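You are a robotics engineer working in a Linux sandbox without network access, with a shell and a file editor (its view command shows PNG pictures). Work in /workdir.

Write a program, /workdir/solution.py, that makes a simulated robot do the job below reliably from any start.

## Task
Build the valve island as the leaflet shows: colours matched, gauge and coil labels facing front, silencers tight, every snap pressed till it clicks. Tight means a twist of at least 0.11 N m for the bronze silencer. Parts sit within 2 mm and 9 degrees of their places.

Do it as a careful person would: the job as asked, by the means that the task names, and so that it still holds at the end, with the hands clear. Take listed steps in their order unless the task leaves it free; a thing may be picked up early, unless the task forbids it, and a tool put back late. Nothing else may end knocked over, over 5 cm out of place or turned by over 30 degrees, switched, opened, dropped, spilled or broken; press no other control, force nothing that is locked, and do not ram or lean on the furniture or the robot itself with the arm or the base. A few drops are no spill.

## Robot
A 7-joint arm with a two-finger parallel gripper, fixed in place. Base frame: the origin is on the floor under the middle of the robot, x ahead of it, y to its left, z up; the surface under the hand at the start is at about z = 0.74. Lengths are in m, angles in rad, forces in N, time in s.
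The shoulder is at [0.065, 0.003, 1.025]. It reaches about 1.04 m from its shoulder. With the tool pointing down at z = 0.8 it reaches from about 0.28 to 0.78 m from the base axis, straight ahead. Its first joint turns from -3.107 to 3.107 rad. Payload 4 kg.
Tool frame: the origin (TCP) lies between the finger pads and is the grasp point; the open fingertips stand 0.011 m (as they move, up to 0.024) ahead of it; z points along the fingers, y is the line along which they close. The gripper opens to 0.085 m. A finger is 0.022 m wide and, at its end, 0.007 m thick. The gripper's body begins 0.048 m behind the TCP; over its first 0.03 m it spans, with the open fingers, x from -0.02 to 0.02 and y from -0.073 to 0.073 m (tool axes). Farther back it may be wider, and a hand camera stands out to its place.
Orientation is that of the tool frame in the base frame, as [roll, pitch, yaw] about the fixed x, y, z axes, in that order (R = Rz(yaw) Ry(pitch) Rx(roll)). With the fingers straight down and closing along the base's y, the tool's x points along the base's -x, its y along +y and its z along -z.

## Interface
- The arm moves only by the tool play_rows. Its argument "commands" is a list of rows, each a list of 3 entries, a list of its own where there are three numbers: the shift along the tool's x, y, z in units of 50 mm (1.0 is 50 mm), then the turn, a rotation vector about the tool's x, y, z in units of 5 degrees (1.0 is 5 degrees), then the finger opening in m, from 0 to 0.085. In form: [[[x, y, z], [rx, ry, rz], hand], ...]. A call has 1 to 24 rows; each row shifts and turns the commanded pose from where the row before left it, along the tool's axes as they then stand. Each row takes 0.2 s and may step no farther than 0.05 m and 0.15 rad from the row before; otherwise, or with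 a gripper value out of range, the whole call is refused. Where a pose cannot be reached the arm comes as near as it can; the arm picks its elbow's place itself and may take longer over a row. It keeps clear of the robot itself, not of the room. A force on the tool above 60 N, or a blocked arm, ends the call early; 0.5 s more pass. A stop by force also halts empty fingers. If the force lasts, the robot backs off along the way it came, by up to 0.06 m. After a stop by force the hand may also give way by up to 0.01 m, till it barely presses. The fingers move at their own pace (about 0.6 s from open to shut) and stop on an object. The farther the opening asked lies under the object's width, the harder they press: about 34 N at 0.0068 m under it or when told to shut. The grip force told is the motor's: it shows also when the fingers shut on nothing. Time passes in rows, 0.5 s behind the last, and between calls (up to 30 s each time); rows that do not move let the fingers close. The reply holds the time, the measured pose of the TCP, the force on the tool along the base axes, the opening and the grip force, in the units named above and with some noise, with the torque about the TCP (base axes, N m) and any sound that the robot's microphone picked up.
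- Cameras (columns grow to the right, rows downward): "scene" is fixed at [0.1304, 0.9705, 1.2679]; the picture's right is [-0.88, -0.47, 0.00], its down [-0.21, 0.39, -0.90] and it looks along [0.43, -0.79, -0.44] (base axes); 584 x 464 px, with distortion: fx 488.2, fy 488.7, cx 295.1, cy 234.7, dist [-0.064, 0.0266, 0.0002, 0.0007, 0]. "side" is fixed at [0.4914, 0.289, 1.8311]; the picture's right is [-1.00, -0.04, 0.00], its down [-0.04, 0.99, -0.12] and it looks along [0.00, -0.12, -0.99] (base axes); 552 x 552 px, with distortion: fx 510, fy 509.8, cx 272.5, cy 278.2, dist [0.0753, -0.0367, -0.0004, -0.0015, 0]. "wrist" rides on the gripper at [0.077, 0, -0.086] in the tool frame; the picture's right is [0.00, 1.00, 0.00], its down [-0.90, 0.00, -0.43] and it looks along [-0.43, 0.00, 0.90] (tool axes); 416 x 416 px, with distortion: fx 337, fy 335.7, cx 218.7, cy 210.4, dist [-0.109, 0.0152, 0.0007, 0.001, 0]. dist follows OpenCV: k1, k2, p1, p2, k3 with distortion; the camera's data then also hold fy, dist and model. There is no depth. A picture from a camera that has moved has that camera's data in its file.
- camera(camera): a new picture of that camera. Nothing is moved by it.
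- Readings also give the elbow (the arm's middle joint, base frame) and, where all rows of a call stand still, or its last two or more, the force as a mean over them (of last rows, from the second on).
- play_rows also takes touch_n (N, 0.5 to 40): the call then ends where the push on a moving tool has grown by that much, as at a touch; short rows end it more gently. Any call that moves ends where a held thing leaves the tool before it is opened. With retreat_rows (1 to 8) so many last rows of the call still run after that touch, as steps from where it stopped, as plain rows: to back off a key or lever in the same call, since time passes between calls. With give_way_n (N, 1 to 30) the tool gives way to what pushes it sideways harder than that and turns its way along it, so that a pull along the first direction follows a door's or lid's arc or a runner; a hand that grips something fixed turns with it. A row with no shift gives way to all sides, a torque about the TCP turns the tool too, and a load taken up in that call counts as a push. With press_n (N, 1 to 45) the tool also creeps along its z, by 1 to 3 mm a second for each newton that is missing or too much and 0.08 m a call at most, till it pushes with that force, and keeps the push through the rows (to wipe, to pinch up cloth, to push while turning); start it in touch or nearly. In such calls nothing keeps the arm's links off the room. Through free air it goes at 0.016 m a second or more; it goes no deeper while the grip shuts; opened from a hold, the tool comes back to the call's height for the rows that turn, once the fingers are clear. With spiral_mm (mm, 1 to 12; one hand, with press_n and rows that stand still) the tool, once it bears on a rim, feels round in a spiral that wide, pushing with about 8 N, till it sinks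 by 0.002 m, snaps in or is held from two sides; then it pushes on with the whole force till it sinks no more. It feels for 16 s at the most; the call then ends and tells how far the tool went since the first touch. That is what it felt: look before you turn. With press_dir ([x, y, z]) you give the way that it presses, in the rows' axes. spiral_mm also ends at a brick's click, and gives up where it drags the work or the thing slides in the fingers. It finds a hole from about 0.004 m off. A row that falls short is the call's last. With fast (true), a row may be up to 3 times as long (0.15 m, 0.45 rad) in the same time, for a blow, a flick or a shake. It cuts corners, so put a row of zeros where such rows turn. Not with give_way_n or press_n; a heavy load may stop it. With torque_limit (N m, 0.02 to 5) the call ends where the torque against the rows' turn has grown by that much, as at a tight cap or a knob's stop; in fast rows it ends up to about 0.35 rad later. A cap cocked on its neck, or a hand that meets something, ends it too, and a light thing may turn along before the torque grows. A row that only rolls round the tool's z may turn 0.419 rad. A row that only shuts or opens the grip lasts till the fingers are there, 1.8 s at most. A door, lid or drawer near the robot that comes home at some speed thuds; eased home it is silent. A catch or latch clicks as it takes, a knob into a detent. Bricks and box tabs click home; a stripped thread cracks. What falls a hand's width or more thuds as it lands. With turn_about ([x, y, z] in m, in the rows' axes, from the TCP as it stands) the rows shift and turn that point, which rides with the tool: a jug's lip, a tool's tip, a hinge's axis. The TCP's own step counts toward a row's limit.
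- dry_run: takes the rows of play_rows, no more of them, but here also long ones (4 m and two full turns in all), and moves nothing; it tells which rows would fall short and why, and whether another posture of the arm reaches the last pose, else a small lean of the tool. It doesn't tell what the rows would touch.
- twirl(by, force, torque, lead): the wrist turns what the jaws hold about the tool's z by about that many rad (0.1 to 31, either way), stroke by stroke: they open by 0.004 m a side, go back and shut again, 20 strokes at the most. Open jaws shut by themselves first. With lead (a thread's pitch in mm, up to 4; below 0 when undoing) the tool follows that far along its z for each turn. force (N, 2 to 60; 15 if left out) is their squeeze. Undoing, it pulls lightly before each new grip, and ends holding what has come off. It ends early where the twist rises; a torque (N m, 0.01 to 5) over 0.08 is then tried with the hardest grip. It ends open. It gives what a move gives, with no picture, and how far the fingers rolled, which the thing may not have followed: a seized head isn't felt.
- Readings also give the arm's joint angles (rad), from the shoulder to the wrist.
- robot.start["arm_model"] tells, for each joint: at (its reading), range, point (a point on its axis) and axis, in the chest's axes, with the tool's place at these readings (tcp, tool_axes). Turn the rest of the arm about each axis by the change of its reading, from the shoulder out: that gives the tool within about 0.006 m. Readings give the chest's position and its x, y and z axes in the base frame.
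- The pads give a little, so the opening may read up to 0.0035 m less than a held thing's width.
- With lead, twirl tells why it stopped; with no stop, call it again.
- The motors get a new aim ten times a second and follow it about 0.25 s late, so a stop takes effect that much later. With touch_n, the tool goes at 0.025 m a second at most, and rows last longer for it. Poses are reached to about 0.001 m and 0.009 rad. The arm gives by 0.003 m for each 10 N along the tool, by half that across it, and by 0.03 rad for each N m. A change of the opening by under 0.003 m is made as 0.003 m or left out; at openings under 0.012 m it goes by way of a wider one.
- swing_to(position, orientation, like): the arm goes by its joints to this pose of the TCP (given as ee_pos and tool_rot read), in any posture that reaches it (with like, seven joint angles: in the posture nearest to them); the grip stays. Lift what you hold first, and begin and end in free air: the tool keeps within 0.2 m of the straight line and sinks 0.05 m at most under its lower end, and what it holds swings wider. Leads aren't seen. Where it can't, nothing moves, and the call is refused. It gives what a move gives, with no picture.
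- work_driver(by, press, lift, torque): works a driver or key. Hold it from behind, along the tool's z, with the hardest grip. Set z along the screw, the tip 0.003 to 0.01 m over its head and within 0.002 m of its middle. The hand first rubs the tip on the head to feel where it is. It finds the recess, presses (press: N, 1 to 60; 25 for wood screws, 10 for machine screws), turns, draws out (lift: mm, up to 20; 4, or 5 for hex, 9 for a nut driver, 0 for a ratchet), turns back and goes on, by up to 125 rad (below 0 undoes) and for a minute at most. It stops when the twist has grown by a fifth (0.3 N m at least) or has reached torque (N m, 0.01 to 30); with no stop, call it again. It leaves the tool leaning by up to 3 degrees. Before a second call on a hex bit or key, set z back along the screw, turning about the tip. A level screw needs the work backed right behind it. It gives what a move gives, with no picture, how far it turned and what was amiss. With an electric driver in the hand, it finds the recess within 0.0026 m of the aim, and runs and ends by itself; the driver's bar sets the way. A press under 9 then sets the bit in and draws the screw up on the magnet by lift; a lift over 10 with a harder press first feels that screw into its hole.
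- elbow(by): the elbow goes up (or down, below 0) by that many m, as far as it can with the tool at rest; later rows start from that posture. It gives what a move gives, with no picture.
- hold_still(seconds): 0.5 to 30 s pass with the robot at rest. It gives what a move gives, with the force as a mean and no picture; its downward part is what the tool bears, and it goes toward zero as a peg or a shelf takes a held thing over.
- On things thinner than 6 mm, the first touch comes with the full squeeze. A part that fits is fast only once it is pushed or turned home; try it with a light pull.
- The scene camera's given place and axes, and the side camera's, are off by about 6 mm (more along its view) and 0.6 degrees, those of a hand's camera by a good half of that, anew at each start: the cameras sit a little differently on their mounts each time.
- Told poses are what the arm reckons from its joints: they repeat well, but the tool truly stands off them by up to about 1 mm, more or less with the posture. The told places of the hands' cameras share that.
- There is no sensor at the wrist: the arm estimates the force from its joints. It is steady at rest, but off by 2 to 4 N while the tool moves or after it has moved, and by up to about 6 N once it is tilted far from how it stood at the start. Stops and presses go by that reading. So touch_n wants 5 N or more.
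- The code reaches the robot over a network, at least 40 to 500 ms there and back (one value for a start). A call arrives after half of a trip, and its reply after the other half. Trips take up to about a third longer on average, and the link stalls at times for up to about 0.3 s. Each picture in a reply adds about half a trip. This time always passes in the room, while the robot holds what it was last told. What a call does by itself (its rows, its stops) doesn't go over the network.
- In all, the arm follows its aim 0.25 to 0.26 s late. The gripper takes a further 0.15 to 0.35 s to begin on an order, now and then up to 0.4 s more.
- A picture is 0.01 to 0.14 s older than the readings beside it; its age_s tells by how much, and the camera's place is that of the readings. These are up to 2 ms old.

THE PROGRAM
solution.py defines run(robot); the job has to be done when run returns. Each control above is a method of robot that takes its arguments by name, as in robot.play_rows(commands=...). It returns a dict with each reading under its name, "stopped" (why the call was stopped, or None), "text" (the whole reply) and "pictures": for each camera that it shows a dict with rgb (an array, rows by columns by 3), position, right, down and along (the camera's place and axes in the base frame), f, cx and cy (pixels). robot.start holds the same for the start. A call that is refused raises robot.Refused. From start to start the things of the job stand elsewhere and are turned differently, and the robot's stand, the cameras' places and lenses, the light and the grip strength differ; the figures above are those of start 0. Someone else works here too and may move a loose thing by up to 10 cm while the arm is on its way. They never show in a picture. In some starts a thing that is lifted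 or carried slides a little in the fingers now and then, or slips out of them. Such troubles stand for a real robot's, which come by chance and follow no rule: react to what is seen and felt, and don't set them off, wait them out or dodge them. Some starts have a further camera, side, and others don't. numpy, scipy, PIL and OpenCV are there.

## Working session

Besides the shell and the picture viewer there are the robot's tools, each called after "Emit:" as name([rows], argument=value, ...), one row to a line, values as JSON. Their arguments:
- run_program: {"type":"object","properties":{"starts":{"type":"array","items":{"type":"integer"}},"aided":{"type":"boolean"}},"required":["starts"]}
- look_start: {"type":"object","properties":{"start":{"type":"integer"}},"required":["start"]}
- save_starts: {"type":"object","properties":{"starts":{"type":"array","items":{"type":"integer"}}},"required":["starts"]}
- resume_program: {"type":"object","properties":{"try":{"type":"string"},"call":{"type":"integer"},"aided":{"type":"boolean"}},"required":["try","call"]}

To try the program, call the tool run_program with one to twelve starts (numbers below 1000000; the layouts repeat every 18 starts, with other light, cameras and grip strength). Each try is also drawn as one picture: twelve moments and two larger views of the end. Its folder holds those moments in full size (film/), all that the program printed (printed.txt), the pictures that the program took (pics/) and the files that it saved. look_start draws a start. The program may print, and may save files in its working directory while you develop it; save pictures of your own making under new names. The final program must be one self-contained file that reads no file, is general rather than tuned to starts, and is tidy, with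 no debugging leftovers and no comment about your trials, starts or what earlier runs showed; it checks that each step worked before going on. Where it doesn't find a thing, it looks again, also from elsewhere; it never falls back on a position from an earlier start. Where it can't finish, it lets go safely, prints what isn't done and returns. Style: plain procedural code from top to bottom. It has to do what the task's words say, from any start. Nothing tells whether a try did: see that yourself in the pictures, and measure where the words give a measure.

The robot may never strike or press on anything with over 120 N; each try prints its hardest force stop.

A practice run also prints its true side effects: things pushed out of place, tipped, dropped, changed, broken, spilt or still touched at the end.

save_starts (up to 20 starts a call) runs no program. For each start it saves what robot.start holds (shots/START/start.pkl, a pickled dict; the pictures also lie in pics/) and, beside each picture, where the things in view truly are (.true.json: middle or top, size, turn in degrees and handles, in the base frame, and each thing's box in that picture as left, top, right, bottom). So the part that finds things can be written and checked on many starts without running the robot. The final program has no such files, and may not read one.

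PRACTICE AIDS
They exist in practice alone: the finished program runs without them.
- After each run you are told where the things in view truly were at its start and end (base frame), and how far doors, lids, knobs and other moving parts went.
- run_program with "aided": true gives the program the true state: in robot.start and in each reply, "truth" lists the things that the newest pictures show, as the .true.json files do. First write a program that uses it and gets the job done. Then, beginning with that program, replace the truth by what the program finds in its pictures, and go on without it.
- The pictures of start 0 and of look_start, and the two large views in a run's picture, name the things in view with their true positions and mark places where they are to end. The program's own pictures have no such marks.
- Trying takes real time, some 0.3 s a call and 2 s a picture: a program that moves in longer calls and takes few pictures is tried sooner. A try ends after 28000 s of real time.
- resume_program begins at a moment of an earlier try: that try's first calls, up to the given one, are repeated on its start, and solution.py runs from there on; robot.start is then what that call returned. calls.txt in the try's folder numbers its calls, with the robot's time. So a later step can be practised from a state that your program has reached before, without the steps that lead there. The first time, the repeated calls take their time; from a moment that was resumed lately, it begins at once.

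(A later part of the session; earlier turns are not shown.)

```bash
cd /workdir && cp cand_031_final.py solution.py && md5sum solution.py && cat src/h_job.py && cat build.py
```

```text
0a7c3803516515e49d76fdf85a4b81f1  solution.py
# ---------------------------------------------------------------- looking

def look_at(target, turn=0.0, distance=0.28):
    """A picture of a place, with the hand turned aside by an angle if the arm allows it."""
    tools = [tool_for_view(target, bearing_of(target) + t, lean * DEG, distance)
             for t in (turn, turn / 2, 0) for lean in (10, 25, 40)]
    travel(next((t for t in tools if in_reach(t)), tools[-1]))
    return take_view()


def survey_poses(shift=0.0):
    """Poses from which the camera sees the whole bench, beginning on the hand's side."""
    lanes = [0.41, 0.07, -0.27] if STATE["tool"][1, 3] > 0.07 else [-0.27, 0.07, 0.41]
    near = [tool_for_view(np.array([0.38, y + shift, STATE["bench"]]), 0, 0, 0.44) for y in lanes]
    far = [tool_for_view(np.array([0.68, y + shift, STATE["bench"]]), 0, 33 * DEG, 0.38) for y in lanes[::-1]]
    return [tool for tool in near + far if in_reach(tool)]


def look_over_rail(distance):
    """Close pictures of the rail from different sides."""
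    front, views = turn_of(on_rail(0, 0, 0))[2] + 90 * DEG, []
    for x, heading, lean in [(-100, 70, 0), (-100, -10, 25), (0, 0, 0), (100, 10, 25), (100, -70, 0)]:
        tools = [tool_for_view(on_rail(k * x, 0, RAIL_TOP)[:3, 3], front + heading * DEG, lean * DEG, distance)
                 for k in (1, 0.5, 0, -0.5)]
        travel(next((t for t in tools if in_reach(t)), tools[-1]))
        views.append(take_view())
    return views


def survey():
    """Finds the rail, measures the camera's place by it, and finds everything else."""
    rail, views, close = STATE["things"]["rail"], [], []
    swing_to_any(survey_poses())
    for shift, distance in [(0, 0.2), (0.12, 0.24), (-0.12, 0.22)]:
        for tool in survey_poses(shift):
            travel(tool)
            views.append(take_view())
        if find_rail(views):
            find_leaflet(views)
            close += look_over_rail(distance)
            if calibrate(close):
                break
    else:
        raise Trouble("the rail was not found")
    for view in views + close:
        view["pose"] = view["tool"] @ STATE["camera"]
    find_edge(views)
    for view in views + close:
        weigh_colours(view)
    refine(STATE["things"]["leaflet"], views, [rail], FLAT)
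    update_world(views + close)


def search_for(thing):
    """Looks for a part: first round the place where it was last, then over the whole bench."""
    if thing["last"] is not None:
        place, views = np.array([*thing["last"][:2], STATE["bench"]]), []
        for turn, distance in [(0, 0.28), (70 * DEG, 0.3), (-70 * DEG, 0.3)]:
            views.append(look_at(place, turn, distance))
            update_world(list(views))
            if thing["sure"]:
                return
        find_fallen(thing, views)
    for shift in (0, 0.15):
        views = []
        for tool in survey_poses(shift):
            if thing["sure"]:
                return
            travel(tool)
            views.append(take_view())
            update_world(views[-1:])
        if not thing["sure"]:
            find_fallen(thing, views)
    if not thing["sure"]:
        raise Trouble("it was not found")


def look_at_label(thing):
    """A picture of a part's label, as square on as the arm can take it; None if the label faces the bench."""
    label = thing["pose"] @ LABELS[thing["kind"]][0]
    tools = [tool_for_view(label[:3, 3], heading * DEG, lean * DEG, 0.2)
             for heading in range(-180, 180, 20) for lean in (-20, 0, 25, 55)]
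    tools = [tool for tool in tools if in_reach(tool) and (tool @ STATE["camera"])[:3, 2] @ label[:3, 2] < -0.35]
    if not tools:
        return None
    travel(min(tools, key=lambda tool: (tool @ STATE["camera"])[:3, 2] @ label[:3, 2] + 0.05 * abs(heading_of(tool))))
    return take_view()


def look_in_seat(thing, at, height):
    """Draws the hand back and looks how a part stands in its seat; returns whether it is at most some mm over its place."""
    kind = KINDS[thing["kind"]]
    travel(STATE["tool"])
    views = [take_view()]
    for turn in (50 * DEG, -50 * DEG, None):
        trials = [assess(thing, raised(at, h * MM), views, SEATED) for h in np.arange(0, kind["entry"] + 1, 4)]
        best = max(trials, key=lambda t: t["merit"])
        for trial in [t for t in trials if is_convincing(t) and t["merit"] > best["merit"] - 0.2]:
            off = inverse(at) @ trial["pose"]
            angle = np.arccos(min(1, off[2, 2])) if kind["round"] else np.linalg.norm(turn_of(off))
            if np.linalg.norm(off[:2, 3]) < 2 * MM and off[2, 3] < (height + 2) * MM and angle < 7 * DEG:
                dev_check(dict(thing, pose=at), trial)  #DEV
                thing["pose"] = raised(at, np.clip(off[2, 3], 0, height * MM))
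                return True
        log("  not seated:")  #DEV
        dev_check(dict(thing, pose=at), best)  #DEV
        if turn:
            views = views[-1:] + [look_at(middle_of(best), turn, 0.18)]
    if not is_convincing(best):
        lose(thing, fallen=True)
        raise Trouble("it is not in its seat")
    thing["pose"] = best["pose"]
    return False


# ---------------------------------------------------------------- handling

SIDEWAYS_PUSH, TIGHT, THREAD_PITCH = 14, 0.17, 1.3


def make_room(thing):
    """Moves the loose part that lies nearest to a part out of the way."""
    loose = [t for t in neighbours(thing, 0.06) if not t["fixed"] and t["kind"] not in ("holder", "silencer", "gauge")]
    if not loose:
        raise Trouble("the fingers have no room to take it")
    gaps = [np.linalg.norm(middle_of(t) - middle_of(thing)) - t["shape"]["radius"] + 0.02 * len(t["misses"]) for t in loose]
    other = loose[np.argmin(gaps)]
    plan = approach(other, None)
    take_hold(other, plan)
    set_down(plan["to"], plan["release"])


def approach(thing, seat):
    """Brings the hand over a part and looks once more; returns a plan that fits the newest picture."""
    plan = None
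    for _ in range(6):
        if thing["pose"] is None:
            search_for(thing)
        plan = plan or plan_move(thing, seat)
        if plan:
            dev_plan(thing, plan)  #DEV
            travel(plan["from"] @ plan["grasp"])
        views = [take_view() if plan else look_at(middle_of(thing))]
        update_world(views)
        if thing["seen_at"] != STATE["pictures"]:
            thing["misses"].append(STATE["tool"])
            if thing["pose"] is not None:
                lose(thing)
            plan = None
            continue
        tell_from_twins(thing, views)
        if thing["unread"] and not read_label(thing, views[0]):
            view = look_at_label(thing)
            thing["unread"] = view is None or not read_label(thing, view)
        else:
            thing["unread"] = False
        plan = plan_move(thing, seat)
        if plan is None and seat is None:
            break
        if plan is None:
            make_room(thing)
            continue
        tool = plan["from"] @ plan["grasp"]
        shift, turn = (tool - STATE["tool"])[:2, 3], turn_of(inverse(tool) @ STATE["tool"])
        if np.linalg.norm(shift) < 0.015 and np.linalg.norm(turn) < 0.2:
            dev_plan(thing, plan)  #DEV
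            return plan
    thing["misses"].append(STATE["tool"])
    raise Trouble("no way to take it was found")


def line_up(tool):
    """Moves the tool, at its present height, to straight above a pose."""
    move(raised(tool, STATE["tool"][2, 3] - tool[2, 3]), step=0.01)


def take_hold(thing, plan):
    """Lowers the open fingers round a part and shuts them; their width tells whether they have it."""
    tool = plan["from"] @ plan["grasp"]
    STATE["opening"] = min(plan["opening"], FULL_OPENING)
    line_up(tool)
    if lower_to(tool) > 3 * MM:
        thing["misses"].append(tool)
        raise Trouble("the fingers met something on the way down")
    tell("down", tool)  #DEV
    set_fingers(plan["width"] - 10 * MM)
    tell("shut", tool)  #DEV
    if not plan["width"] - 5 * MM < STATE["width"] < plan["widest"]:
        thing["misses"].append(tool)
        set_fingers(plan["opening"])
        raise Trouble("the fingers did not shut on it")
    left_over = (inverse(STATE["tool"]) @ tool)[:3, 3] * [1, 0, 1]
    thing.update(in_hand=pose(left_over) @ inverse(plan["grasp"]), width=plan["width"], pose=None, sure=False,
                 taken=(plan["from"], plan["opening"]))
    STATE["held"] = thing


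def resists_pull():
    """Whether the held part stays where it is under a light pull."""
    before = STATE["tool"]
    move(raised(before, 10 * MM), step=2 * MM, touch_n=8)
    tell("pull", before)  #DEV
    return (STATE["tool"] - before)[2, 3] < 3 * MM


def let_go(at, opening):
    """Takes the push off the held part, which is now at a pose, and opens the fingers."""
    press_down(2, 3)
    tell("eased")  #DEV
    STATE["held"].update(pose=at, sure=True)
    STATE["held"] = None
    set_fingers(opening)


def check_grip(view):
    """Measures in a picture how the held part sits in the fingers; returns whether it was found there.

    The stranger a slide, the better it has to fit, and a turn is tried only where no slide fits well."""
    thing, tool, trials = STATE["held"], view["tool"], []
    still = [0.2 * MM] * 3 + [0.005] * 3
    sunk = [0.2 * MM, 0.2 * MM, 3 * MM] + [0.005] * 3
    slid = [2 * MM, 0.3 * MM, 3 * MM, 0.005, 0.02, 0.005]
    turned = [2 * MM, 0.3 * MM, 3 * MM, 0.005, 0.1, 0.005]
    cases = [(0, 0, still, 0), (2, 0, sunk, 0.08), (7, 0, sunk, 0.1), (14, 0, sunk, 0.15), (22, 0, sunk, 0.2),
             (0, 0, slid, 0.22), (8, 0, slid, 0.25), (3, 15, turned, 0.35), (3, -15, turned, 0.35)]
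    for drop, turn, spread, doubt in cases:
        if turn and max(t[0] for t in trials) > 0.9:
            break
        guess = raised(tool @ pose(turn=[0, turn * DEG, 0]) @ thing["in_hand"], -drop * MM)
        trial = dict(thing, pose=guess, shadowed=True)
        reaches = (2.5, 1.5) if spread is still else (10, 6, 4, 2.5, 1.5)
        edges = refine(trial, [view], known(), spread, None if spread is sunk else tool, reaches)
        trials.append((edges + 0.6 * colour_match(trial, [view], known())[0] - doubt, trial))
    merit, trial = max(trials, key=lambda t: t[0])
    dev_grip(thing, trial, view, merit, [t[0] for t in trials])  #DEV
    if merit > 0.6:
        thing["in_hand"] = inverse(tool) @ trial["pose"]
    return merit > 0.6


def set_down(at, opening):
    """Sets the held part down at a pose on the bench or in a holder."""
    thing = STATE["held"]
    travel(at @ inverse(thing["in_hand"]))
    view = take_view()
    check_grip(view)
    tool = at @ inverse(thing["in_hand"])
    line_up(tool)
    lower_to(raised(tool, 8 * MM))
    lower_to(raised(tool, -3 * MM), 6, 2 * MM)
    sink(5)
    tell("set down", tool)  #DEV
    let_go(at, opening)


def aim_at(seat, at, view):
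    """The seat's pose as the camera sees it from here, which takes out the small errors of the arm."""
    support = dict(seat["on"])
    held = dict(STATE["held"], pose=view["tool"] @ STATE["held"]["in_hand"])
    edges = refine(support, [view], known(support) + [held], [1 * MM] * 2 + [1e-5] * 4, reaches=(4, 2.5, 1.5))
    shift = (support["pose"] - seat["on"]["pose"])[:3, 3]
    log("  aim", round(edges, 2), shift / MM)  #DEV
    return pose(shift) @ at if edges > 0.5 else at


def feed_in(thing, at):
    """Lowers the held part into its seat; returns whether it has entered.

    Where it meets a rim it feels round. That can turn it in the fingers, so a picture then tells how it stands."""
    kind, tool = KINDS[thing["kind"]], at @ inverse(thing["in_hand"])
    before = raised(tool, (kind["entry"] + 4) * MM)
    line_up(tool)
    if lower_to(before) < 2 * MM:
        move_exactly(before)
        tell("before", tool)  #DEV
        lower_to(raised(tool, -3 * MM), 6, 3 * MM)
    tell("touch", tool)  #DEV
    sink(7)
    tell("bears", tool)  #DEV
    limit = max((kind["entry"] + kind["sits"]) / 2, kind["entry"] - 4) * MM
    if (STATE["tool"] - tool)[2, 3] > limit:
        if "sank" in str(press_down(10, slant=0, spiral_mm=5)["stopped"]):
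            limit = kind["entry"] * MM
        tell("spiral", tool)  #DEV
        if not check_grip(take_view()):
            return False
    part = STATE["tool"] @ thing["in_hand"]
    log("  fed", ((part - at)[:3, 3] / MM).round(1), "tilt", round(np.arccos(min(1, part[2, 2])) / DEG, 1), "limit", limit / MM)  #DEV
    return -5 * MM < (part - at)[2, 3] < limit and part[2, 2] > np.cos(10 * DEG)


def push_home(forces):
    """Pushes harder and harder until it clicks."""
    clicks = STATE["clicks"]
    for force in forces:
        if STATE["clicks"] == clicks:
            press_down(force)
            tell(f"press {force}")  #DEV


def put_in(seat, plan):
    """Feeds the held part into its seat and pushes it; returns whether it clicked.

    A part that is not seen in the fingers where it should be is put back to be taken anew, except in the last tries."""
    thing, clicks = STATE["held"], STATE["clicks"]
    forces = KINDS[thing["kind"]]["push"] if plan["home"] else ()
    for _ in range(3):
        travel(plan["to"] @ inverse(thing["in_hand"]))
        view = take_view()
        if not check_grip(view) and seat["tries"] < TRIES - 1:
            thing["misses"].append(plan["from"] @ plan["grasp"])
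            set_down(*thing["taken"])
            lose(thing, fallen=True)
            raise Trouble("it had shifted in the fingers")
        if feed_in(thing, aim_at(seat, plan["to"], view)) or STATE["clicks"] > clicks:
            if STATE["clicks"] == clicks:
                push_home(forces if view["tool"][2, 2] < -np.cos(33 * DEG) else np.minimum(forces[:1], SIDEWAYS_PUSH))
            let_go(plan["to"], plan["release"])
            return STATE["clicks"] > clicks
        press_down(2, 3)
        if resists_pull():
            let_go(plan["to"], plan["release"])
            return False
    raise Trouble("it did not go into its seat")


def best_from_above(thing, point, width, leans=(0, 15)):
    """The least awkward pose of the hand with its fingertips at a point."""
    maps = [height_map(margin, thing) for _, margin, _ in FITS]
    tools = [tool_pose(point, heading * DEG, lean * DEG) @ pose([0, 0, -tip_reach(width)])
             for heading in range(-135, 136, 15) for lean in leans]
    return min(tools, key=lambda tool: tool_cost(tool, width, maps)[0] + (not in_reach(tool)))


def press_from_above(thing):
    """Presses on a part with shut fingertips; returns whether it clicked."""
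    kind, clicks = KINDS[thing["kind"]], STATE["clicks"]
    tool = best_from_above(thing, carry_points(thing["pose"], np.array(kind["crown"]) * MM), 0)
    travel(tool)
    set_fingers(0)
    line_up(tool)
    if lower_to(raised(tool, -2 * MM), 6, 3 * MM) < 9 * MM:
        sink(7)
        tell("fingertips", tool)  #DEV
        push_home((20, 32, 44))
        press_down(2, 3)
    return STATE["clicks"] > clicks


def screw_tight(thing):
    """Screws a silencer that stands on its thread down until the twist has risen; returns whether it has."""
    tool = best_from_above(thing, carry_points(thing["pose"], [0, 0, 24 * MM]), 0.02, [0])
    travel(tool)
    STATE["opening"] = 0.03
    line_up(tool)
    if lower_to(tool) > 3 * MM:
        return False
    move_exactly(tool)
    for _ in range(3):
        reply = take_reading(STATE["robot"].twirl(by=20, torque=TIGHT, lead=THREAD_PITCH))
        tell("twirl", tool)  #DEV
        if "torque asked" in str(reply["stopped"]):
            return True
    return False


# ---------------------------------------------------------------- the job

NOMINAL_BENCH, TRIES = 0.74, 6


def leaflet_steps():
    """The seats of all parts, step by step."""
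    things = STATE["things"]

    def seat(name, kind, paint, x, y, z, on="rail"):
        return {"name": name, "kind": kind, "paint": paint, "place": (x, y, z), "on": things[on], "part": None, "tries": 0}

    deck = RAIL_TOP + DECK
    return [[seat("blanking plate", "plate", "black", STATIONS["black"], 0, RAIL_TOP)]
            + [seat(f"{c} valve", "valve", c, STATIONS[c], 0, RAIL_TOP) for c in COLOURS],
            [seat(f"coil on the {c} valve", "coil", "black", STATIONS[c], POST_Y, deck, f"{c} valve") for c in COLOURS],
            [seat(f"{c} cap", "cap", c, STATIONS[c], POST_Y, deck + COIL_HEIGHT, f"{c} valve") for c in COLOURS],
            [seat(f"{side} silencer", "silencer", "bronze", *port, RAIL_TOP)
             for side, port in zip(("back", "front"), EXHAUST_PORTS)],
            [seat("push-in fitting", "fitting", "white", *FITTING_PORT, RAIL_TOP),
             seat("gauge", "gauge", "black", *GAUGE_PORT, RAIL_TOP)]]


def choose_part(seat):
    """The loose part for a seat: one that is at the seat already or lost, else the nearest that has made least trouble."""
    def rating(thing):
        if thing["pose"] is None:
            return len(thing["misses"]) - 0.5
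        away = np.linalg.norm((thing["pose"] - on_rail(*seat["place"]))[:3, 3])
        return -1 if away < 0.04 else away + len(thing["misses"])

    return min((t for t in STATE["things"].values()
                if (t["kind"], t["paint"]) == (seat["kind"], seat["paint"]) and not t["fixed"]), key=rating)


def bring_to_seat(thing, seat):
    """Takes a part to its seat, by way of stops on the bench where it has to be turned over; returns whether it is fast."""
    at = on_rail(*seat["place"])
    for _ in range(6):
        plan = approach(thing, at)
        take_hold(thing, plan)
        if np.linalg.norm((plan["from"] - at)[:3, 3]) < 8 * MM and resists_pull():
            let_go(plan["to"] if plan["home"] else at, plan["opening"])
            return True
        if plan["home"]:
            return put_in(seat, plan)
        if np.allclose(plan["to"][:3, 3], at[:3, 3]):
            put_in(seat, plan)
        else:
            set_down(plan["to"], plan["release"])
        if not plan["steady"]:
            lose(thing, fallen=True)
    raise Trouble("it could not be turned upright")


def fill_seat(seat):
    """Mounts a part in a seat, makes it fast and checks it."""
    thing = choose_part(seat)
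    kind = KINDS[thing["kind"]]
    fast = bring_to_seat(thing, seat)
    at = thing["pose"]
    if thing["kind"] == "silencer":
        if not (look_in_seat(thing, at, kind["sits"]) and screw_tight(thing)):
            raise Trouble("it did not screw tight")
    elif kind["push"] and not fast:
        look_in_seat(thing, at, kind["sits"])
        if np.linalg.norm((thing["pose"] - at)[:2, 3]) > 3.5 * MM or not press_from_above(thing):
            raise Trouble("it did not click")
    if not look_in_seat(thing, at, 0):
        raise Trouble("it does not sit right down")
    thing["fixed"], seat["part"] = True, thing


def make_safe():
    """Puts a held part back where it was taken, or else down where the hand is, and lifts the hand clear."""
    for put_back in (True, True, False):
        try:
            if STATE["held"] and put_back:
                set_down(*STATE["held"]["taken"])
            if STATE["held"]:
                lower_to(placed(STATE["tool"], [*STATE["tool"][:2, 3], STATE["bench"]]), 6)
                let_go(STATE["tool"] @ STATE["held"]["in_hand"], STATE["width"] + 8 * MM)
            travel(STATE["tool"])
            return
        except Exception as trouble:
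            print(f"While getting clear: {trouble}.")
            log("make_safe", trouble)  #DEV


def build_island(steps):
    """Fills the seats step by step; a step that cannot be finished ends the work."""
    seats = sum(steps, [])
    while True:
        step = next((step for step in steps if not all(s["part"] for s in step)), [])
        seat = min((s for s in step if not s["part"]), key=lambda s: s["tries"] // 2, default=None)
        if seat is None or seat["tries"] == TRIES:
            return
        seat["tries"], pops = seat["tries"] + 1, STATE["pops"]
        try:
            log("==", seat["name"])  #DEV
            fill_seat(seat)
        except Exception as trouble:
            log("TROUBLE", seat["name"], trouble, "" if isinstance(trouble, Trouble) else __import__("traceback").format_exc())  #DEV
            print(f"{seat['name'].capitalize()}: {trouble}.")
            make_safe()
        for below in [s for s in seats if s["part"] is seat["on"] and STATE["pops"] > pops]:
            print(f"{below['name'].capitalize()}: it came loose.")
            below["part"]["fixed"], below["part"] = False, None


def run(robot):
    STATE.update(robot=robot, opening=FULL_OPENING, camera=CAMERA_ON_TOOL, bench=NOMINAL_BENCH, edge=0,
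                 things=list_things(), held=None, clicks=0, pops=0, pictures=0)
    take_reading(robot.start)
    measure_arm(robot.start)
    steps = leaflet_steps()
    try:
        survey()
        build_island(steps)
        move(raised(STATE["tool"], 0.08))
    except Exception as trouble:
        print(f"Stopped: {trouble}.")
        make_safe()
    undone = [seat["name"] for seat in sum(steps, []) if not seat["part"]]
    print(f"Not done: {', '.join(undone)}." if undone else "The valve island is built.")
    log("END", undone)  #DEV
import sys,re
def build(parts,dev=True):
    t=''.join(open('/workdir/src/'+p+'.py').read() for p in parts)
    if not dev: t=''.join(l for l in t.splitlines(True) if '#DEV' not in l)
    return t
BASE=['a_head','a2_paint','b_solid','c_kit','d_vision']
ALL=BASE+['e_arm','f_world','g_plan','dev','h_job']
if __name__=='__main__':
    open('/workdir/solution.py','w').write(build(ALL+sys.argv[2:],sys.argv[1]=='dev'))
```

```bash
cd /workdir && cat src/e_arm.py && cat ed.py ev.sh lg.sh
```

```text
# ---------------------------------------------------------------- the arm

STATE = {}
CAMERA_ON_TOOL = pose([0.077, 0, -0.087], [0, -0.4445, 0]) @ pose(turn=[0, 0, 90 * DEG])


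class Trouble(Exception):
    """A step did not work; it may be tried again."""


def listen(reply):
    """Counts the clicks of parts that go home and the pops of parts that come loose."""
    heard = str(reply.get("heard"))
    STATE["clicks"] += "snap" in heard or "click" in heard
    STATE["pops"] += "pop" in heard


def take_reading(reply):
    """Notes what the robot tells, and raises Trouble if the fingers have lost their part."""
    STATE["tool"] = pose(reply["ee_pos"], Rotation.from_euler("xyz", reply["tool_rot"]).as_rotvec())
    STATE["width"] = reply["width"]
    listen(reply)
    dev_reading(reply)  #DEV
    held = STATE["held"]
    if held and reply["width"] < held["width"] - 6.5 * MM:
        held.update(last=STATE["tool"][:3, 3], fallen=True)
        STATE["held"] = None
        raise Trouble("it slipped out of the fingers")
    return reply


def measure_arm(start):
    """Takes the shoulder's place and the lengths of the arm's parts from the robot's own data."""
    model = start["arm_model"]
    points = np.array(model["point"])
    chest = np.array(start["chest position"])
    STATE["shoulder"] = chest + np.array(start["chest axes"]).T @ np.array([*points[0, :2], points[1, 2]])
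    STATE["lengths"] = [np.linalg.norm(a - b) for a, b in
                        [(points[1], points[3]), (points[3], points[5]), (points[5], np.array(model["tcp"]))]]


def tool_pose(position, heading, lean=0.0):
    """Fingers down with the camera's side towards heading; lean swings the fingertips to that side."""
    return pose(position, [0, 0, heading]) @ pose(turn=[0, -lean, 0]) @ pose(turn=[np.pi, 0, 0])


def heading_of(tool):
    return np.arctan2(tool[0, 1], -tool[1, 1])


def bearing_of(point):
    return np.arctan2(*(point[:2] - STATE["shoulder"][:2])[::-1])


def posture_for(tool):
    """The joint angles with the elbow straight up, or None if the wrist is out of reach."""
    upper, fore, hand = STATE["lengths"]
    wrist = tool[:3, 3] - hand * tool[:3, 2] - STATE["shoulder"]
    span = np.linalg.norm(wrist)
    if not 0.27 < span < upper + fore - 0.012:
        return None
    bearing = np.arctan2(wrist[1], wrist[0])
    elbow = np.arccos((span ** 2 - upper ** 2 - fore ** 2) / (2 * upper * fore))
    shoulder = np.arccos(wrist[2] / span) - np.arctan2(fore * np.sin(elbow), upper + fore * np.cos(elbow))
    forearm = pose(turn=[0, 0, bearing]) @ pose(turn=[0, shoulder + elbow, 0])
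    local = forearm[:3, :3].T @ tool[:3, :3]
    roll = np.arctan2(local[1, 2], local[0, 2])
    roll = wrapped(2 * roll) / 2
    local = pose(turn=[0, 0, -roll])[:3, :3] @ local
    bend = np.arctan2(local[0, 2], local[2, 2])
    return np.array([bearing, shoulder, 0, elbow, roll, bend, np.arctan2(-local[1, 0], -local[1, 1])])


def in_reach(tool):
    joints = posture_for(tool)
    return (joints is not None and 0.2 < joints[5] < 1.95 and abs(joints[6]) < 2.85
            and abs(wrapped(heading_of(tool) - bearing_of(tool[:3, 3]))) < 2.85)


def rows_through(poses, opening, step=0.045, turn=0.14):
    """The rows that take the tool in straight lines from where it is through the poses."""
    rows, here = [], STATE["tool"]
    for goal in poses:
        shift, rotation = goal[:3, 3] - here[:3, 3], turn_of(inverse(here) @ goal)
        n = max(1, int(np.ceil(max(np.linalg.norm(shift) / step, np.linalg.norm(rotation) / turn))))
        for k in range(n):
            axes = (here @ pose(turn=rotation * k / n))[:3, :3]
            rows.append([(shift @ axes / n / 0.05).tolist(), (rotation / n / (5 * DEG)).tolist(), opening])
        here = goal
    return rows


def still_rows(count):
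    return [[[0, 0, 0], [0, 0, 0], STATE["opening"]]] * count


def play(rows, **options):
    """Plays the rows, 24 to a call, until one of the calls is stopped."""
    for k in range(0, len(rows), 24):
        reply = take_reading(STATE["robot"].play_rows(commands=rows[k:k + 24], **options))
        if reply["stopped"]:
            break
    return reply


def move(*poses, step=0.045, turn=0.14, **options):
    return play(rows_through(poses, STATE["opening"], step, turn), **options)


def move_exactly(goal):
    """The joints stick a little, so the last of the way is made up in small corrections."""
    for _ in range(4):
        if np.linalg.norm((STATE["tool"] - goal)[:2, 3]) > 0.3 * MM:
            play(rows_through([goal], STATE["opening"], 0.015) + still_rows(1))


def lower_to(goal, force=8, step=5 * MM):
    """Goes down to the goal unless something is touched before; returns how far above it the tool ends."""
    move(goal, step=step, touch_n=force)
    return STATE["tool"][2, 3] - goal[2, 3]


def press_down(force, rows=6, slant=0.33, **options):
    """Pushes straight down. The arm bends outward under a load, so it has to creep on a slant towards the shoulder."""
    inward = unit((STATE["shoulder"] - STATE["tool"][:3, 3]) * [1, 1, 0])
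    way = unit(slant * inward - UP) @ STATE["tool"][:3, :3]
    return play(still_rows(rows), press_n=force, press_dir=way.tolist(), **options)


def sink(force):
    """Lets the tool sink under a light push until something bears it."""
    for _ in range(5):
        height = STATE["tool"][2, 3]
        press_down(force, 5, slant=0)
        if height - STATE["tool"][2, 3] < 1 * MM:
            return


def set_fingers(opening):
    STATE["opening"] = float(np.clip(opening, 0, FULL_OPENING))
    return play(still_rows(3))


def swing_to_any(goals):
    """Goes through free air to the first of the poses that the arm accepts, in the posture that the plans assume."""
    for goal in goals:
        angles = Rotation.from_matrix(goal[:3, :3]).as_euler("xyz").tolist()
        like = (posture_for(goal) * [1, 1, 1, 1, -1, 1, -1]).tolist()
        try:
            take_reading(STATE["robot"].swing_to(position=goal[:3, 3].tolist(), orientation=angles, like=like))
            return
        except STATE["robot"].Refused as refusal:
            print(f"A swing was refused: {refusal}.")


def tool_for_view(target, heading, lean, distance):
    """The tool's pose from which the camera looks straight at the target."""
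    tool = tool_pose([0, 0, 0], heading, lean)
    return placed(tool, target - carry_points(tool @ STATE["camera"], [0, 0, distance]))


def sub(path, a, b, count=1):
    path='/workdir/src/'+path+'.py'
    s=open(path).read(); assert a in s, (path, a); open(path,'w').write(s.replace(a,b) if count==0 else s.replace(a,b,count))
def func(path, name, new):
    import re
    path='/workdir/src/'+path+'.py'
    s=open(path).read(); i=s.index('def '+name+'('); m=re.search(r'\n\n\n(?=\S)',s[i:]); j=i+m.start()+1 if m else len(s)
    open(path,'w').write(s[:i]+new.lstrip('\n')+s[j:])
#!/bin/bash
for d in /workdir/runs/$1_*; do echo "--- $(basename $d): snaps $(grep -c 'snap' $d/log.txt) tight $(grep -c 'torque asked' $d/log.txt)"; grep -A1 "not seated" $d/log.txt | grep check | cut -c1-150; grep "TROUBLE\|spiral\|lost\|detour\|pull\|pop\|thud\|crack\|make_safe\|cost 10[0-9]\|fingertips" $d/log.txt | cut -c1-${W:-170}; done
#!/bin/bash
# lg.sh run [pattern]
grep -v "eased\|  down\| shut\|before\| aim\|changed by as much" /workdir/runs/$1/log.txt | cut -c1-${W:-190}
```

```bash
cd /workdir && grep -n "KINDS = " -A40 src/c_kit.py | cut -c1-170; cat src/g_plan.py; grep -l "pop" runs/*/log.txt | wc -l; ls runs | wc -l
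```

```text
# ---------------------------------------------------------------- room for the hand

MAP_CORNER, MAP_SIZE = np.array([-0.1, -1.0]), np.array([1500, 2200])
TALLEST_PART, TRAVEL_MARGIN = 60 * MM, 12


def cells_of(points):
    return np.clip((points[:, :2] - MAP_CORNER) / MM + 0.5, 0, MAP_SIZE - 1).astype(np.int32)


def height_map(margin, but=None):
    """How high things stand over each square mm of the bench, when they are widened by a margin in mm."""
    heights = np.full(MAP_SIZE[::-1], STATE["bench"], np.float32)
    things = [t for t in STATE["things"].values() if t["pose"] is not None and t is not but]
    solids = [carry_points(t["pose"], q["corners"]) for t in things for q in t["shape"]["solids"] if not q["flat"]]
    for corners in sorted(solids, key=lambda c: c[:, 2].max()):
        outline = cv2.convexHull(cells_of(corners))
        cv2.fillConvexPoly(heights, outline, corners[:, 2].max())
        cv2.polylines(heights, [outline], True, corners[:, 2].max(), 2 * margin)
    return heights


def headroom(heights, tool, points):
    """By how much points that ride with the tool stand above the map."""
    points = carry_points(tool, points)
    x, y = cells_of(points).T
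    return (points[:, 2] - heights[y, x]).min()


def moving_points():
    """Points of the hand and of what it holds, in the tool frame."""
    held = STATE["held"]
    if held:
        skin = np.vstack([held["shape"]["skin"], held["shape"]["corners"]])
        return np.vstack([hand_shape(held["width"])["points"], carry_points(held["in_hand"], skin)])
    return np.vstack([hand_shape(opening)["points"] for opening in (0.02, FULL_OPENING)])


def way_between(start, goal):
    """Poses along a straight line, turning the way round that the wrist allows; every fourth is a row's end."""
    headings = [bearing_of(a[:3, 3]) + wrapped(heading_of(a) - bearing_of(a[:3, 3])) for a in (start, goal)]
    first, last = (pose(turn=[0, 0, -h]) @ placed(a, 0) for a, h in zip((start, goal), headings))
    tilt, turn, shift = turn_of(last @ inverse(first)), headings[1] - headings[0], (goal - start)[:3, 3]
    rows = int(max(np.linalg.norm(shift) / 0.04, np.hypot(turn, np.linalg.norm(tilt)) / 0.13)) + 1
    return [pose(start[:3, 3] + s * shift, [0, 0, headings[0] + s * turn]) @ pose(turn=s * tilt) @ first
            for s in np.arange(1, 4 * rows + 1) / (4 * rows)]


def lifted_clear(way, heights, points):
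    """The ends of the way's rows, lifted so that the hand rises, passes over everything and sinks again."""
    needed = np.array([a[2, 3] + max(0, TRAVEL_MARGIN * MM - headroom(heights, a, points)) for a in way])
    levels = np.array([needed[max(0, k - 3):k + 4].max() for k in range(0, len(way), 4)])
    levels = np.minimum(np.maximum.accumulate(levels), np.maximum.accumulate(levels[::-1])[::-1])
    return [raised(a, level - a[2, 3]) for a, level in zip(way[::4], levels)] + [raised(way[-1], needed[-1] - way[-1][2, 3])]


def travel(goal):
    """Takes the tool to the goal, or as low above it as is safe; gently with a part, and opening if it has none."""
    heights, points = np.maximum(height_map(TRAVEL_MARGIN), STATE["bench"] + TALLEST_PART), moving_points()
    start = STATE["tool"]
    middle = (start + goal)[:3, 3] / 2
    nearer = pose(STATE["shoulder"], [0, 0, bearing_of(middle)]) @ pose([0.45, 0, 0])
    heading = np.mean([wrapped(heading_of(a) - bearing_of(a[:3, 3])) for a in (start, goal)]) + bearing_of(middle)
    via = tool_pose([*nearer[:2, 3], middle[2]], heading)
    way = lifted_clear([start] + way_between(start, goal), heights, points)
    if not all(in_reach(a) for a in way[2:-2]):
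        log("  detour")  #DEV
        way = lifted_clear([start] + way_between(start, via) + way_between(via, goal), heights, points)
    if way[0][2, 3] > start[2, 3] + 4 * MM:
        move(raised(start, min(way[0][2, 3] - start[2, 3], 0.02)), step=0.01)
        move(way[0], step=0.025)
    if not STATE["held"]:
        STATE["opening"] = FULL_OPENING
    reply = move(*way[1:], step=0.022 if STATE["held"] else 0.045)
    off = inverse(way[-1]) @ STATE["tool"]
    if np.linalg.norm(off[:3, 3]) > 0.012 or np.linalg.norm(turn_of(off)) > 0.06:
        raise Trouble(f"the arm did not get there ({reply['stopped']})")


# ---------------------------------------------------------------- choosing a grasp

# From roomy to tight: how much wider than the part the fingers open, their margin to other things, and the cost.
FITS = [(12, 5, 0.0), (9, 3, 0.5), (7, 2, 1.2), (5, 1, 3.0)]
STEEPEST, STOP_COST = 62 * DEG, 4.0
GRASPS = {}


def grasps_of(thing):
    """All ways to hold a part, as poses of the tool in the part's frame."""
    if thing["kind"] not in GRASPS:
        s, grasps = thing["shape"], GRASPS.setdefault(thing["kind"], [])
        for axis, width, points, deepest, cost in KINDS[thing["kind"]]["grips"]:
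            closing, first, second = np.roll(np.eye(3), -axis, 0)
            hand = hand_shape((width + FITS[-1][0]) * MM)["points"]
            hand = hand[hand[:, 2] > -0.085]
            angles, depths = np.arange(24) * 15 * DEG, range(deepest, -1, -3)
            for angle, flip, rank, depth in product(angles, (1, -1), range(len(points)), depths):
                along = np.cos(angle) * first + np.sin(angle) * second
                tool = pose(np.array(points[rank]) * MM + along * (depth * MM - tip_reach(width * MM)))
                tool[:3, :3] = np.c_[np.cross(flip * closing, along), flip * closing, along]
                bite = depth + 11 * min(abs(np.sin(angle)), abs(np.cos(angle)))
                x, y, z = carry_points(inverse(tool), s["skin"]).T / MM
                under_pads = (np.abs(x) < 11) & (np.abs(y) > width / 2 - 0.6) & (z < tip_reach(width * MM) / MM)
                if (bite >= 3 and s["skin_area"][under_pads].sum() > 50 * MM ** 2
                        and distance_to(s, carry_points(tool, hand)).min() > 1 * MM):
                    grasps.append({"tool": tool, "width": width * MM,
                                   "cost": cost + 0.4 * rank + (deepest - depth) ** 2 / 40})
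    return GRASPS[thing["kind"]]


def tool_cost(tool, width, maps, steepest=STEEPEST):
    """How awkward it is to have the hand at a pose round a part of this width, and how far it can open there."""
    lean = np.arccos(min(1, -tool[2, 2]))
    if lean < steepest and abs(tool[2, 1]) < 0.4 and in_reach(tool) and in_reach(raised(tool, 0.07)):
        twist = wrapped(heading_of(tool) - bearing_of(tool[:3, 3]))
        for (spare, _, cost), heights in zip(FITS, maps):
            if all(headroom(heights, tool, hand_shape(w)["points"]) > 1.4 * MM for w in (width, width + spare * MM)):
                return cost + (lean / 0.6) ** 2 + (twist / 2.5) ** 2 + 10 * tool[2, 1] ** 2, width + spare * MM
    return np.inf, width


def ways_to_hold(thing, at, maps, steepest=STEEPEST):
    """For each grasp, the cost of using it on the part at a pose, the opening and that pose; round parts may spin."""
    grasps = grasps_of(thing)
    costs, details = np.full(len(grasps), np.inf), [None] * len(grasps)
    axes = np.array([g["tool"][:3, :3] for g in grasps])
    for spin in np.arange(24) * 15 * DEG if KINDS[thing["kind"]]["round"] else [0]:
        a = at @ pose(turn=[0, 0, spin])
        rise = a[2, :3] @ axes
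        for k in np.flatnonzero((rise[:, 2] < -np.cos(steepest)) & (np.abs(rise[:, 1]) < 0.4)):
            cost, opening = tool_cost(a @ grasps[k]["tool"], grasps[k]["width"], maps, steepest)
            if cost < costs[k]:
                costs[k], details[k] = cost, (a, opening)
    return costs, details


def cost_of_coming(thing, tool):
    """The cost of turning the hand to a pose, and of taking a part there in a way that has failed before."""
    turns = [np.linalg.norm(turn_of(inverse(a) @ tool)) for a in [STATE["tool"]] + thing["misses"]]
    return 0.15 * turns[0] + np.exp(-np.array(turns[1:])).sum()


def free_site(thing):
    """A place on the bench, in easy reach and far from other things, where a part can be set down."""
    room = cv2.distanceTransform((height_map(1, thing) < STATE["bench"] + 1 * MM).astype(np.uint8), cv2.DIST_L2, 5) * MM
    spots = np.array([pose(turn=[0, 0, bearing])[:3, 0] * radius + STATE["shoulder"]
                      for bearing in np.arange(-44, 59, 2) * DEG for radius in np.arange(0.36, 0.6, 0.02)])
    spots[:, 2] = STATE["bench"]
    spots = spots[on_work_area(spots) & (spots[:, 0] > 0.34)]
    x, y = cells_of(spots).T
    radius = np.linalg.norm((spots - STATE["shoulder"])[:, :2], axis=1)
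    return spots[np.argmax(np.minimum(room[y, x], 0.1) - 0.15 * np.abs(radius - 0.48)
                           - 0.05 * np.linalg.norm(spots - middle_of(thing), axis=1))]


def pinch_of(thing, tool, width):
    """Centres the fingers on a part: the tool's pose, the width between the pads, and how much a small miss changes that."""
    x, y, z = carry_points(inverse(tool) @ thing["pose"], thing["shape"]["skin"]).T
    beyond = np.maximum(np.abs(x) - 11 * MM, z - tip_reach(width))
    least, between, most = (y[beyond <= max(miss * MM, beyond.min())] for miss in (-2, 0, 2))
    return tool @ pose([0, (between.min() + between.max()) / 2, 0]), np.ptp(between), np.ptp(most) - np.ptp(least)


def plan_rough_move(thing, maps):
    """Where no proper grasp has room: a pinch across the part's middle that takes it to a free site as it lies."""
    points = carry_points(thing["pose"], thing["shape"]["skin"])
    narrowest = min(grip[1] for grip in KINDS[thing["kind"]]["grips"]) * MM
    middle, site, best = np.average(points, 0, thing["shape"]["skin_area"]), free_site(thing), (np.inf, None)
    foot, swing = np.array([*middle[:2], points[:, 2].min()]), bearing_of(site) - bearing_of(middle)
    carries = [pose(site, [0, 0, swing + turn * DEG]) @ pose(-foot) for turn in (0, 50, -50, 100, -100, 150, -150)]
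    headings, leans = range(-180, 180, 10), range(-45, 61, 15)
    for heading, lean, aside, depth in product(headings, leans, (0, 5, -5), (7, 4, 1, -0.5, -2, -4)):
        tool = tool_pose(middle, heading * DEG, lean * DEG) @ pose([aside * MM, 0, depth * MM - tip_reach(narrowest)])
        tool, width, doubt = pinch_of(thing, tool, narrowest)
        grasp = inverse(thing["pose"]) @ tool
        cost, opening = tool_cost(tool, width, maps)
        cost += 40 * width + 700 * doubt + 0.1 * abs(aside) + (7 - depth) ** 2 / 20 + cost_of_coming(thing, tool)
        if (cost < best[0] and width < 0.072 and headroom(maps[-1], tool, hand_shape(narrowest)["points"]) > 1 * MM
                and distance_to(thing["shape"], carry_points(grasp, hand_shape(opening)["points"])).min() > 0):
            carry = next((c for c in carries if np.isfinite(tool_cost(c @ tool, width, maps)[0])), None)
            if carry is not None:
                best = (cost, {"grasp": grasp, "width": narrowest, "widest": opening, "home": False, "steady": True,
                               "from": thing["pose"], "opening": opening, "to": carry @ thing["pose"], "release": opening})
                best[1]["cost"] = cost + 100  #DEV
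    return best[1]


def stops_of(thing, seat):
    """Poses in which a part can be let go on its way, each with the pose in which it then comes to rest."""
    kind, site, stops = KINDS[thing["kind"]], free_site(thing), []
    for side in kind["stops"]:
        rest = max(kind["rests"], key=lambda r: np.dot(r, side))
        for turn in [0] if kind["round"] and side in (DOWN, TOP) else np.arange(8) * 45 * DEG:
            if side == DOWN and "stand" in kind:
                stops.append([seat @ pose(turn=[0, 0, turn])] * 2)
            else:
                stops.append([resting(thing["shape"], s, turn_of(seat)[2] + turn, site) for s in (side, rest)])
    return stops


def plan_move(thing, seat):
    """The best next move for a part: to its seat, or to a stop from which it can be taken better.

    The plan holds the grasp, the part's poses before and after, the fingers' openings at both ends, whether the move
    takes the part home, and whether it stays as it is let go. Without a seat the part is only moved out of the way.
    None if the fingers have no room."""
    grasps = grasps_of(thing)
    maps = [height_map(margin, thing) for _, margin, _ in FITS]
    if seat is None:
        return plan_rough_move(thing, maps)
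    own = np.array([g["cost"] for g in grasps])
    start, picks = ways_to_hold(thing, thing["pose"], maps)
    for k in np.flatnonzero(np.isfinite(start)):
        start[k] += own[k] + cost_of_coming(thing, picks[k][0] @ grasps[k]["tool"])
    steepest = STEEPEST if thing["kind"] in ("silencer", "gauge", "fitting") else 32 * DEG
    end, details = ways_to_hold(thing, seat, maps, steepest)
    totals, ends, steady = [start + 1.5 * end + (np.inf if thing["unread"] else 0)], [details], [True]
    if totals[0].min() > STOP_COST + 2 and np.isfinite(start).any():
        put, take = [], []
        for released, settled in stops_of(thing, seat):
            costs, details = ways_to_hold(thing, released, maps)
            ends.append(details)
            steady.append(np.allclose(released, settled))
            put.append(costs + STOP_COST)
            take.append(own + (costs if steady[-1] else ways_to_hold(thing, settled, maps)[0]))
        between = np.array([np.min(costs + put, 1) for costs in take])
        onward = np.min(take + 1.5 * end, 1)
        for _ in range(2):
            onward = np.minimum(onward, (between + onward).min(1))
        totals += list(start + put + onward[:, None])
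    stop, k = np.unravel_index(np.argmin(totals), np.shape(totals))
    if not np.isfinite(totals[stop][k]):
        return plan_rough_move(thing, maps)
    return {"grasp": grasps[k]["tool"], "width": grasps[k]["width"], "widest": grasps[k]["width"] + 2.5 * MM,
            "from": picks[k][0], "opening": picks[k][1], "to": ends[stop][k][0], "release": ends[stop][k][1],
            "cost": totals[stop][k],  #DEV
            "home": stop == 0, "steady": steady[stop]}


3
190
```

```bash
cd /workdir && cat src/x_res.py 2>/dev/null | head -60; cat src/dev.py | head -120
```

```text
def resume(robot, run, n):
    d = pickle.load(open(f"/workdir/runs/{run}/v{n:03d}.pkl", "rb"))
    STATE.update(robot=robot, opening=FULL_OPENING, camera=d["camera"], things=list_things(), held=None, clicks=0,pops=0,pictures=n, bench=d["bench"])
    take_reading(robot.start)
    measure_arm(pickle.load(open("/workdir/shots/0/start.pkl", "rb")))
    for k, (p, s, f, fa) in d["world"].items(): STATE["things"][k].update(pose=p, sure=s, fixed=f, fallen=fa)
    if d["held"]:
        t = STATE["held"] = STATE["things"][d["held"][0]]; t["in_hand"] = d["held"][1]
        t["width"] = min((g[1] * MM for g in KINDS[t["kind"]]["grips"]), key=lambda w: abs(w - d["width"])); STATE["opening"] = t["width"] - 10 * MM
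    DEV["n"] = n
    steps = leaflet_steps()
    for s in sum(steps, []):
        for t in known():
            if t["fixed"] and t["kind"] == s["kind"] and np.linalg.norm((t["pose"] - on_rail(*s["place"]))[:3, 3]) < 0.01: s["part"] = t
    return steps


import pickle, time  #DEV
DEV = {"n": 0, "tag": "", "t0": time.time(), "truth": {}}  #DEV
def dev_reading(r):  #DEV
    DEV["reply"] = r  #DEV
    if r.get("heard") or (r.get("stopped") and "changed by as much as was asked" not in r["stopped"]): log("   .", r.get("heard") or "", (r.get("stopped") or "")[:150], "w", r["width"], r["ee_pos"])  #DEV
def dev_keep(picture, view):  #DEV
    DEV["n"] += 1; view["n"] = DEV["n"]  #DEV
    world = {k: (t["pose"], t["sure"], t["fixed"], t["fallen"]) for k, t in STATE.get("things", {}).items()}  #DEV
    pickle.dump(dict(picture=picture, tool=view["tool"], width=STATE["width"], camera=STATE["camera"], truth=DEV.get("cam", {}).get("truth"), world=world, held=(STATE["held"]["name"], STATE["held"].get("in_hand")) if STATE.get("held") else None, bench=STATE.get("bench"), t=DEV["reply"]["t"], joints=DEV["reply"].get("joint angles")), open(f"v{DEV['n']:03d}.pkl", "wb"))  #DEV
def log(*a):  #DEV
    with np.printoptions(suppress=True, precision=4, linewidth=200):  #DEV
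        print(f"[{DEV['reply']['t']:.0f}s v{DEV['n']}]", *a, file=DEV.setdefault("f", open("log.txt", "a")), flush=True)  #DEV
def tell(tag, goal=None):  #DEV
    r = DEV["reply"]  #DEV
    skip = ("t", "ee_pos", "tool_rot", "ft_force", "ft_torque", "width", "finger_force", "joint angles", "elbow", "chest position", "chest axes", "text", "pictures", "truth", "joints allow a turn about the tool's z of", "mean force", "heard")  #DEV
    log("   ", tag, ((STATE["tool"] - goal)[:3, 3] / MM).round(1) if goal is not None else "", "F", np.round(r["ft_force"]), "w", round(r["width"] / MM, 1), r["finger_force"], {k: v for k, v in r.items() if k not in skip and not k.startswith("stopped") and v is not None} or "", "stop" if r.get("stopped") else "")  #DEV
def ecs(t): return "e/c/s " + " ".join(f"{t[k]:.2f}" for k in ("edges", "colours", "seen"))  #DEV
def dev_accept(thing, t):  #DEV
    log("  found", thing["name"], middle_of(t), "up", t["pose"][2, :3].round(2), "yaw", round(np.arctan2(t["pose"][1, 0], t["pose"][0, 0]) / DEG), ecs(t))  #DEV
def dev_lost(thing, t):  #DEV
    log("  lost", thing["name"], middle_of(t), ecs(t))  #DEV
def dev_tool(a): return f"h{heading_of(a) / DEG:.0f} l{np.arcsin(np.clip(a[2, 0], -1, 1)) / DEG:.0f}"  #DEV
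def dev_plan(thing, p):  #DEV
    tip = carry_points(p["grasp"], [0, 0, tip_reach(p["width"])]) / MM  #DEV
    log("  plan", thing["name"], middle_of(thing), f"cost {p['cost']:.1f} w{p['width'] / MM:.0f} tip", tip.round(), dev_tool(p["from"] @ p["grasp"]), f"o{p['opening'] / MM:.0f} ->", "home" if p["home"] else (p["to"][:3, 3].round(2), p["to"][2, :3].round(1)), dev_tool(p["to"] @ p["grasp"]), f"o{p['release'] / MM:.0f}")  #DEV
def dev_grip(thing, trial, view, edges, alls):  #DEV
    a = inverse(view["tool"]) @ trial["pose"]; m = thing["shape"]["middle"]  #DEV
    log("  grip", round(edges, 2), ((carry_points(a, m) - carry_points(thing["in_hand"], m)) / MM).round(1), (turn_of(a @ inverse(thing["in_hand"])) / DEG).round(1), "w", STATE["width"], np.round(alls, 2))  #DEV
def dev_check(thing, t):  #DEV
    log("  check", ecs(t), ((middle_of(t) - middle_of(thing)) / MM).round(1), (turn_of(t["pose"] @ inverse(thing["pose"])) / DEG).round(1))  #DEV
```

```bash
cd /workdir && grep -n '"push"\|push=' src/*.py | cut -c1-200; grep "pop" runs/*/log.txt | cut -c1-200; grep -l '"pop\|a pop\|pop' runs/*/calls.txt 2>/dev/null | head; head -5 runs/032_start481516/calls.txt | cut -c1-200; sed -n '/^KINDS/,/^$/p' src/c_kit.py | head -50
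```

```text
src/f_world.py:16:              "entry": 8.5, "sits": 1.5, "push": (24, 33), "crown": (0, 8, 38)},
src/f_world.py:20:              "entry": 8.5, "sits": 1.5, "push": (24, 33), "crown": (0, 0, 17)},
src/f_world.py:25:             "entry": 35, "sits": 0, "push": ()},
src/f_world.py:29:            "entry": 7.5, "sits": 1.5, "push": (14, 21), "crown": (0, 0, 13.8)},
src/f_world.py:32:                 "entry": 8, "sits": 5.3, "push": ()},
src/f_world.py:36:              "entry": 17, "sits": 1.5, "push": (21, 30), "crown": (0, 0, 51)},
src/f_world.py:39:                "entry": 17, "sits": 5.5, "push": (21, 30), "crown": (0, 0, 28)},
src/h_job.py:306:    forces = KINDS[thing["kind"]]["push"] if plan["home"] else ()
src/h_job.py:431:    elif kind["push"] and not fast:
runs/008_start9/log.txt:[280s v8]     left [ 1.3 -0.3 52.7] [ 1.7  1.2 -0.6] 0.0361  {'heard': 'pop'}
runs/012_start33/log.txt:[556s v41]    . pop  w 0.0361 [0.6144, 0.0463, 0.8373]
runs/026_start20002/log.txt:[510s v45]    . pop, snap stopped in row 6: it sank and bears again, or is held from two sides; the commanded pose is now the measured one w 0.0168 [0.5699, 0.2942, 0.8516]
1 10.9 s swing_to
2 12.1 s play_rows
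3 13.3 s hold_still
4 13.6 s camera
5 16.6 s play_rows
```

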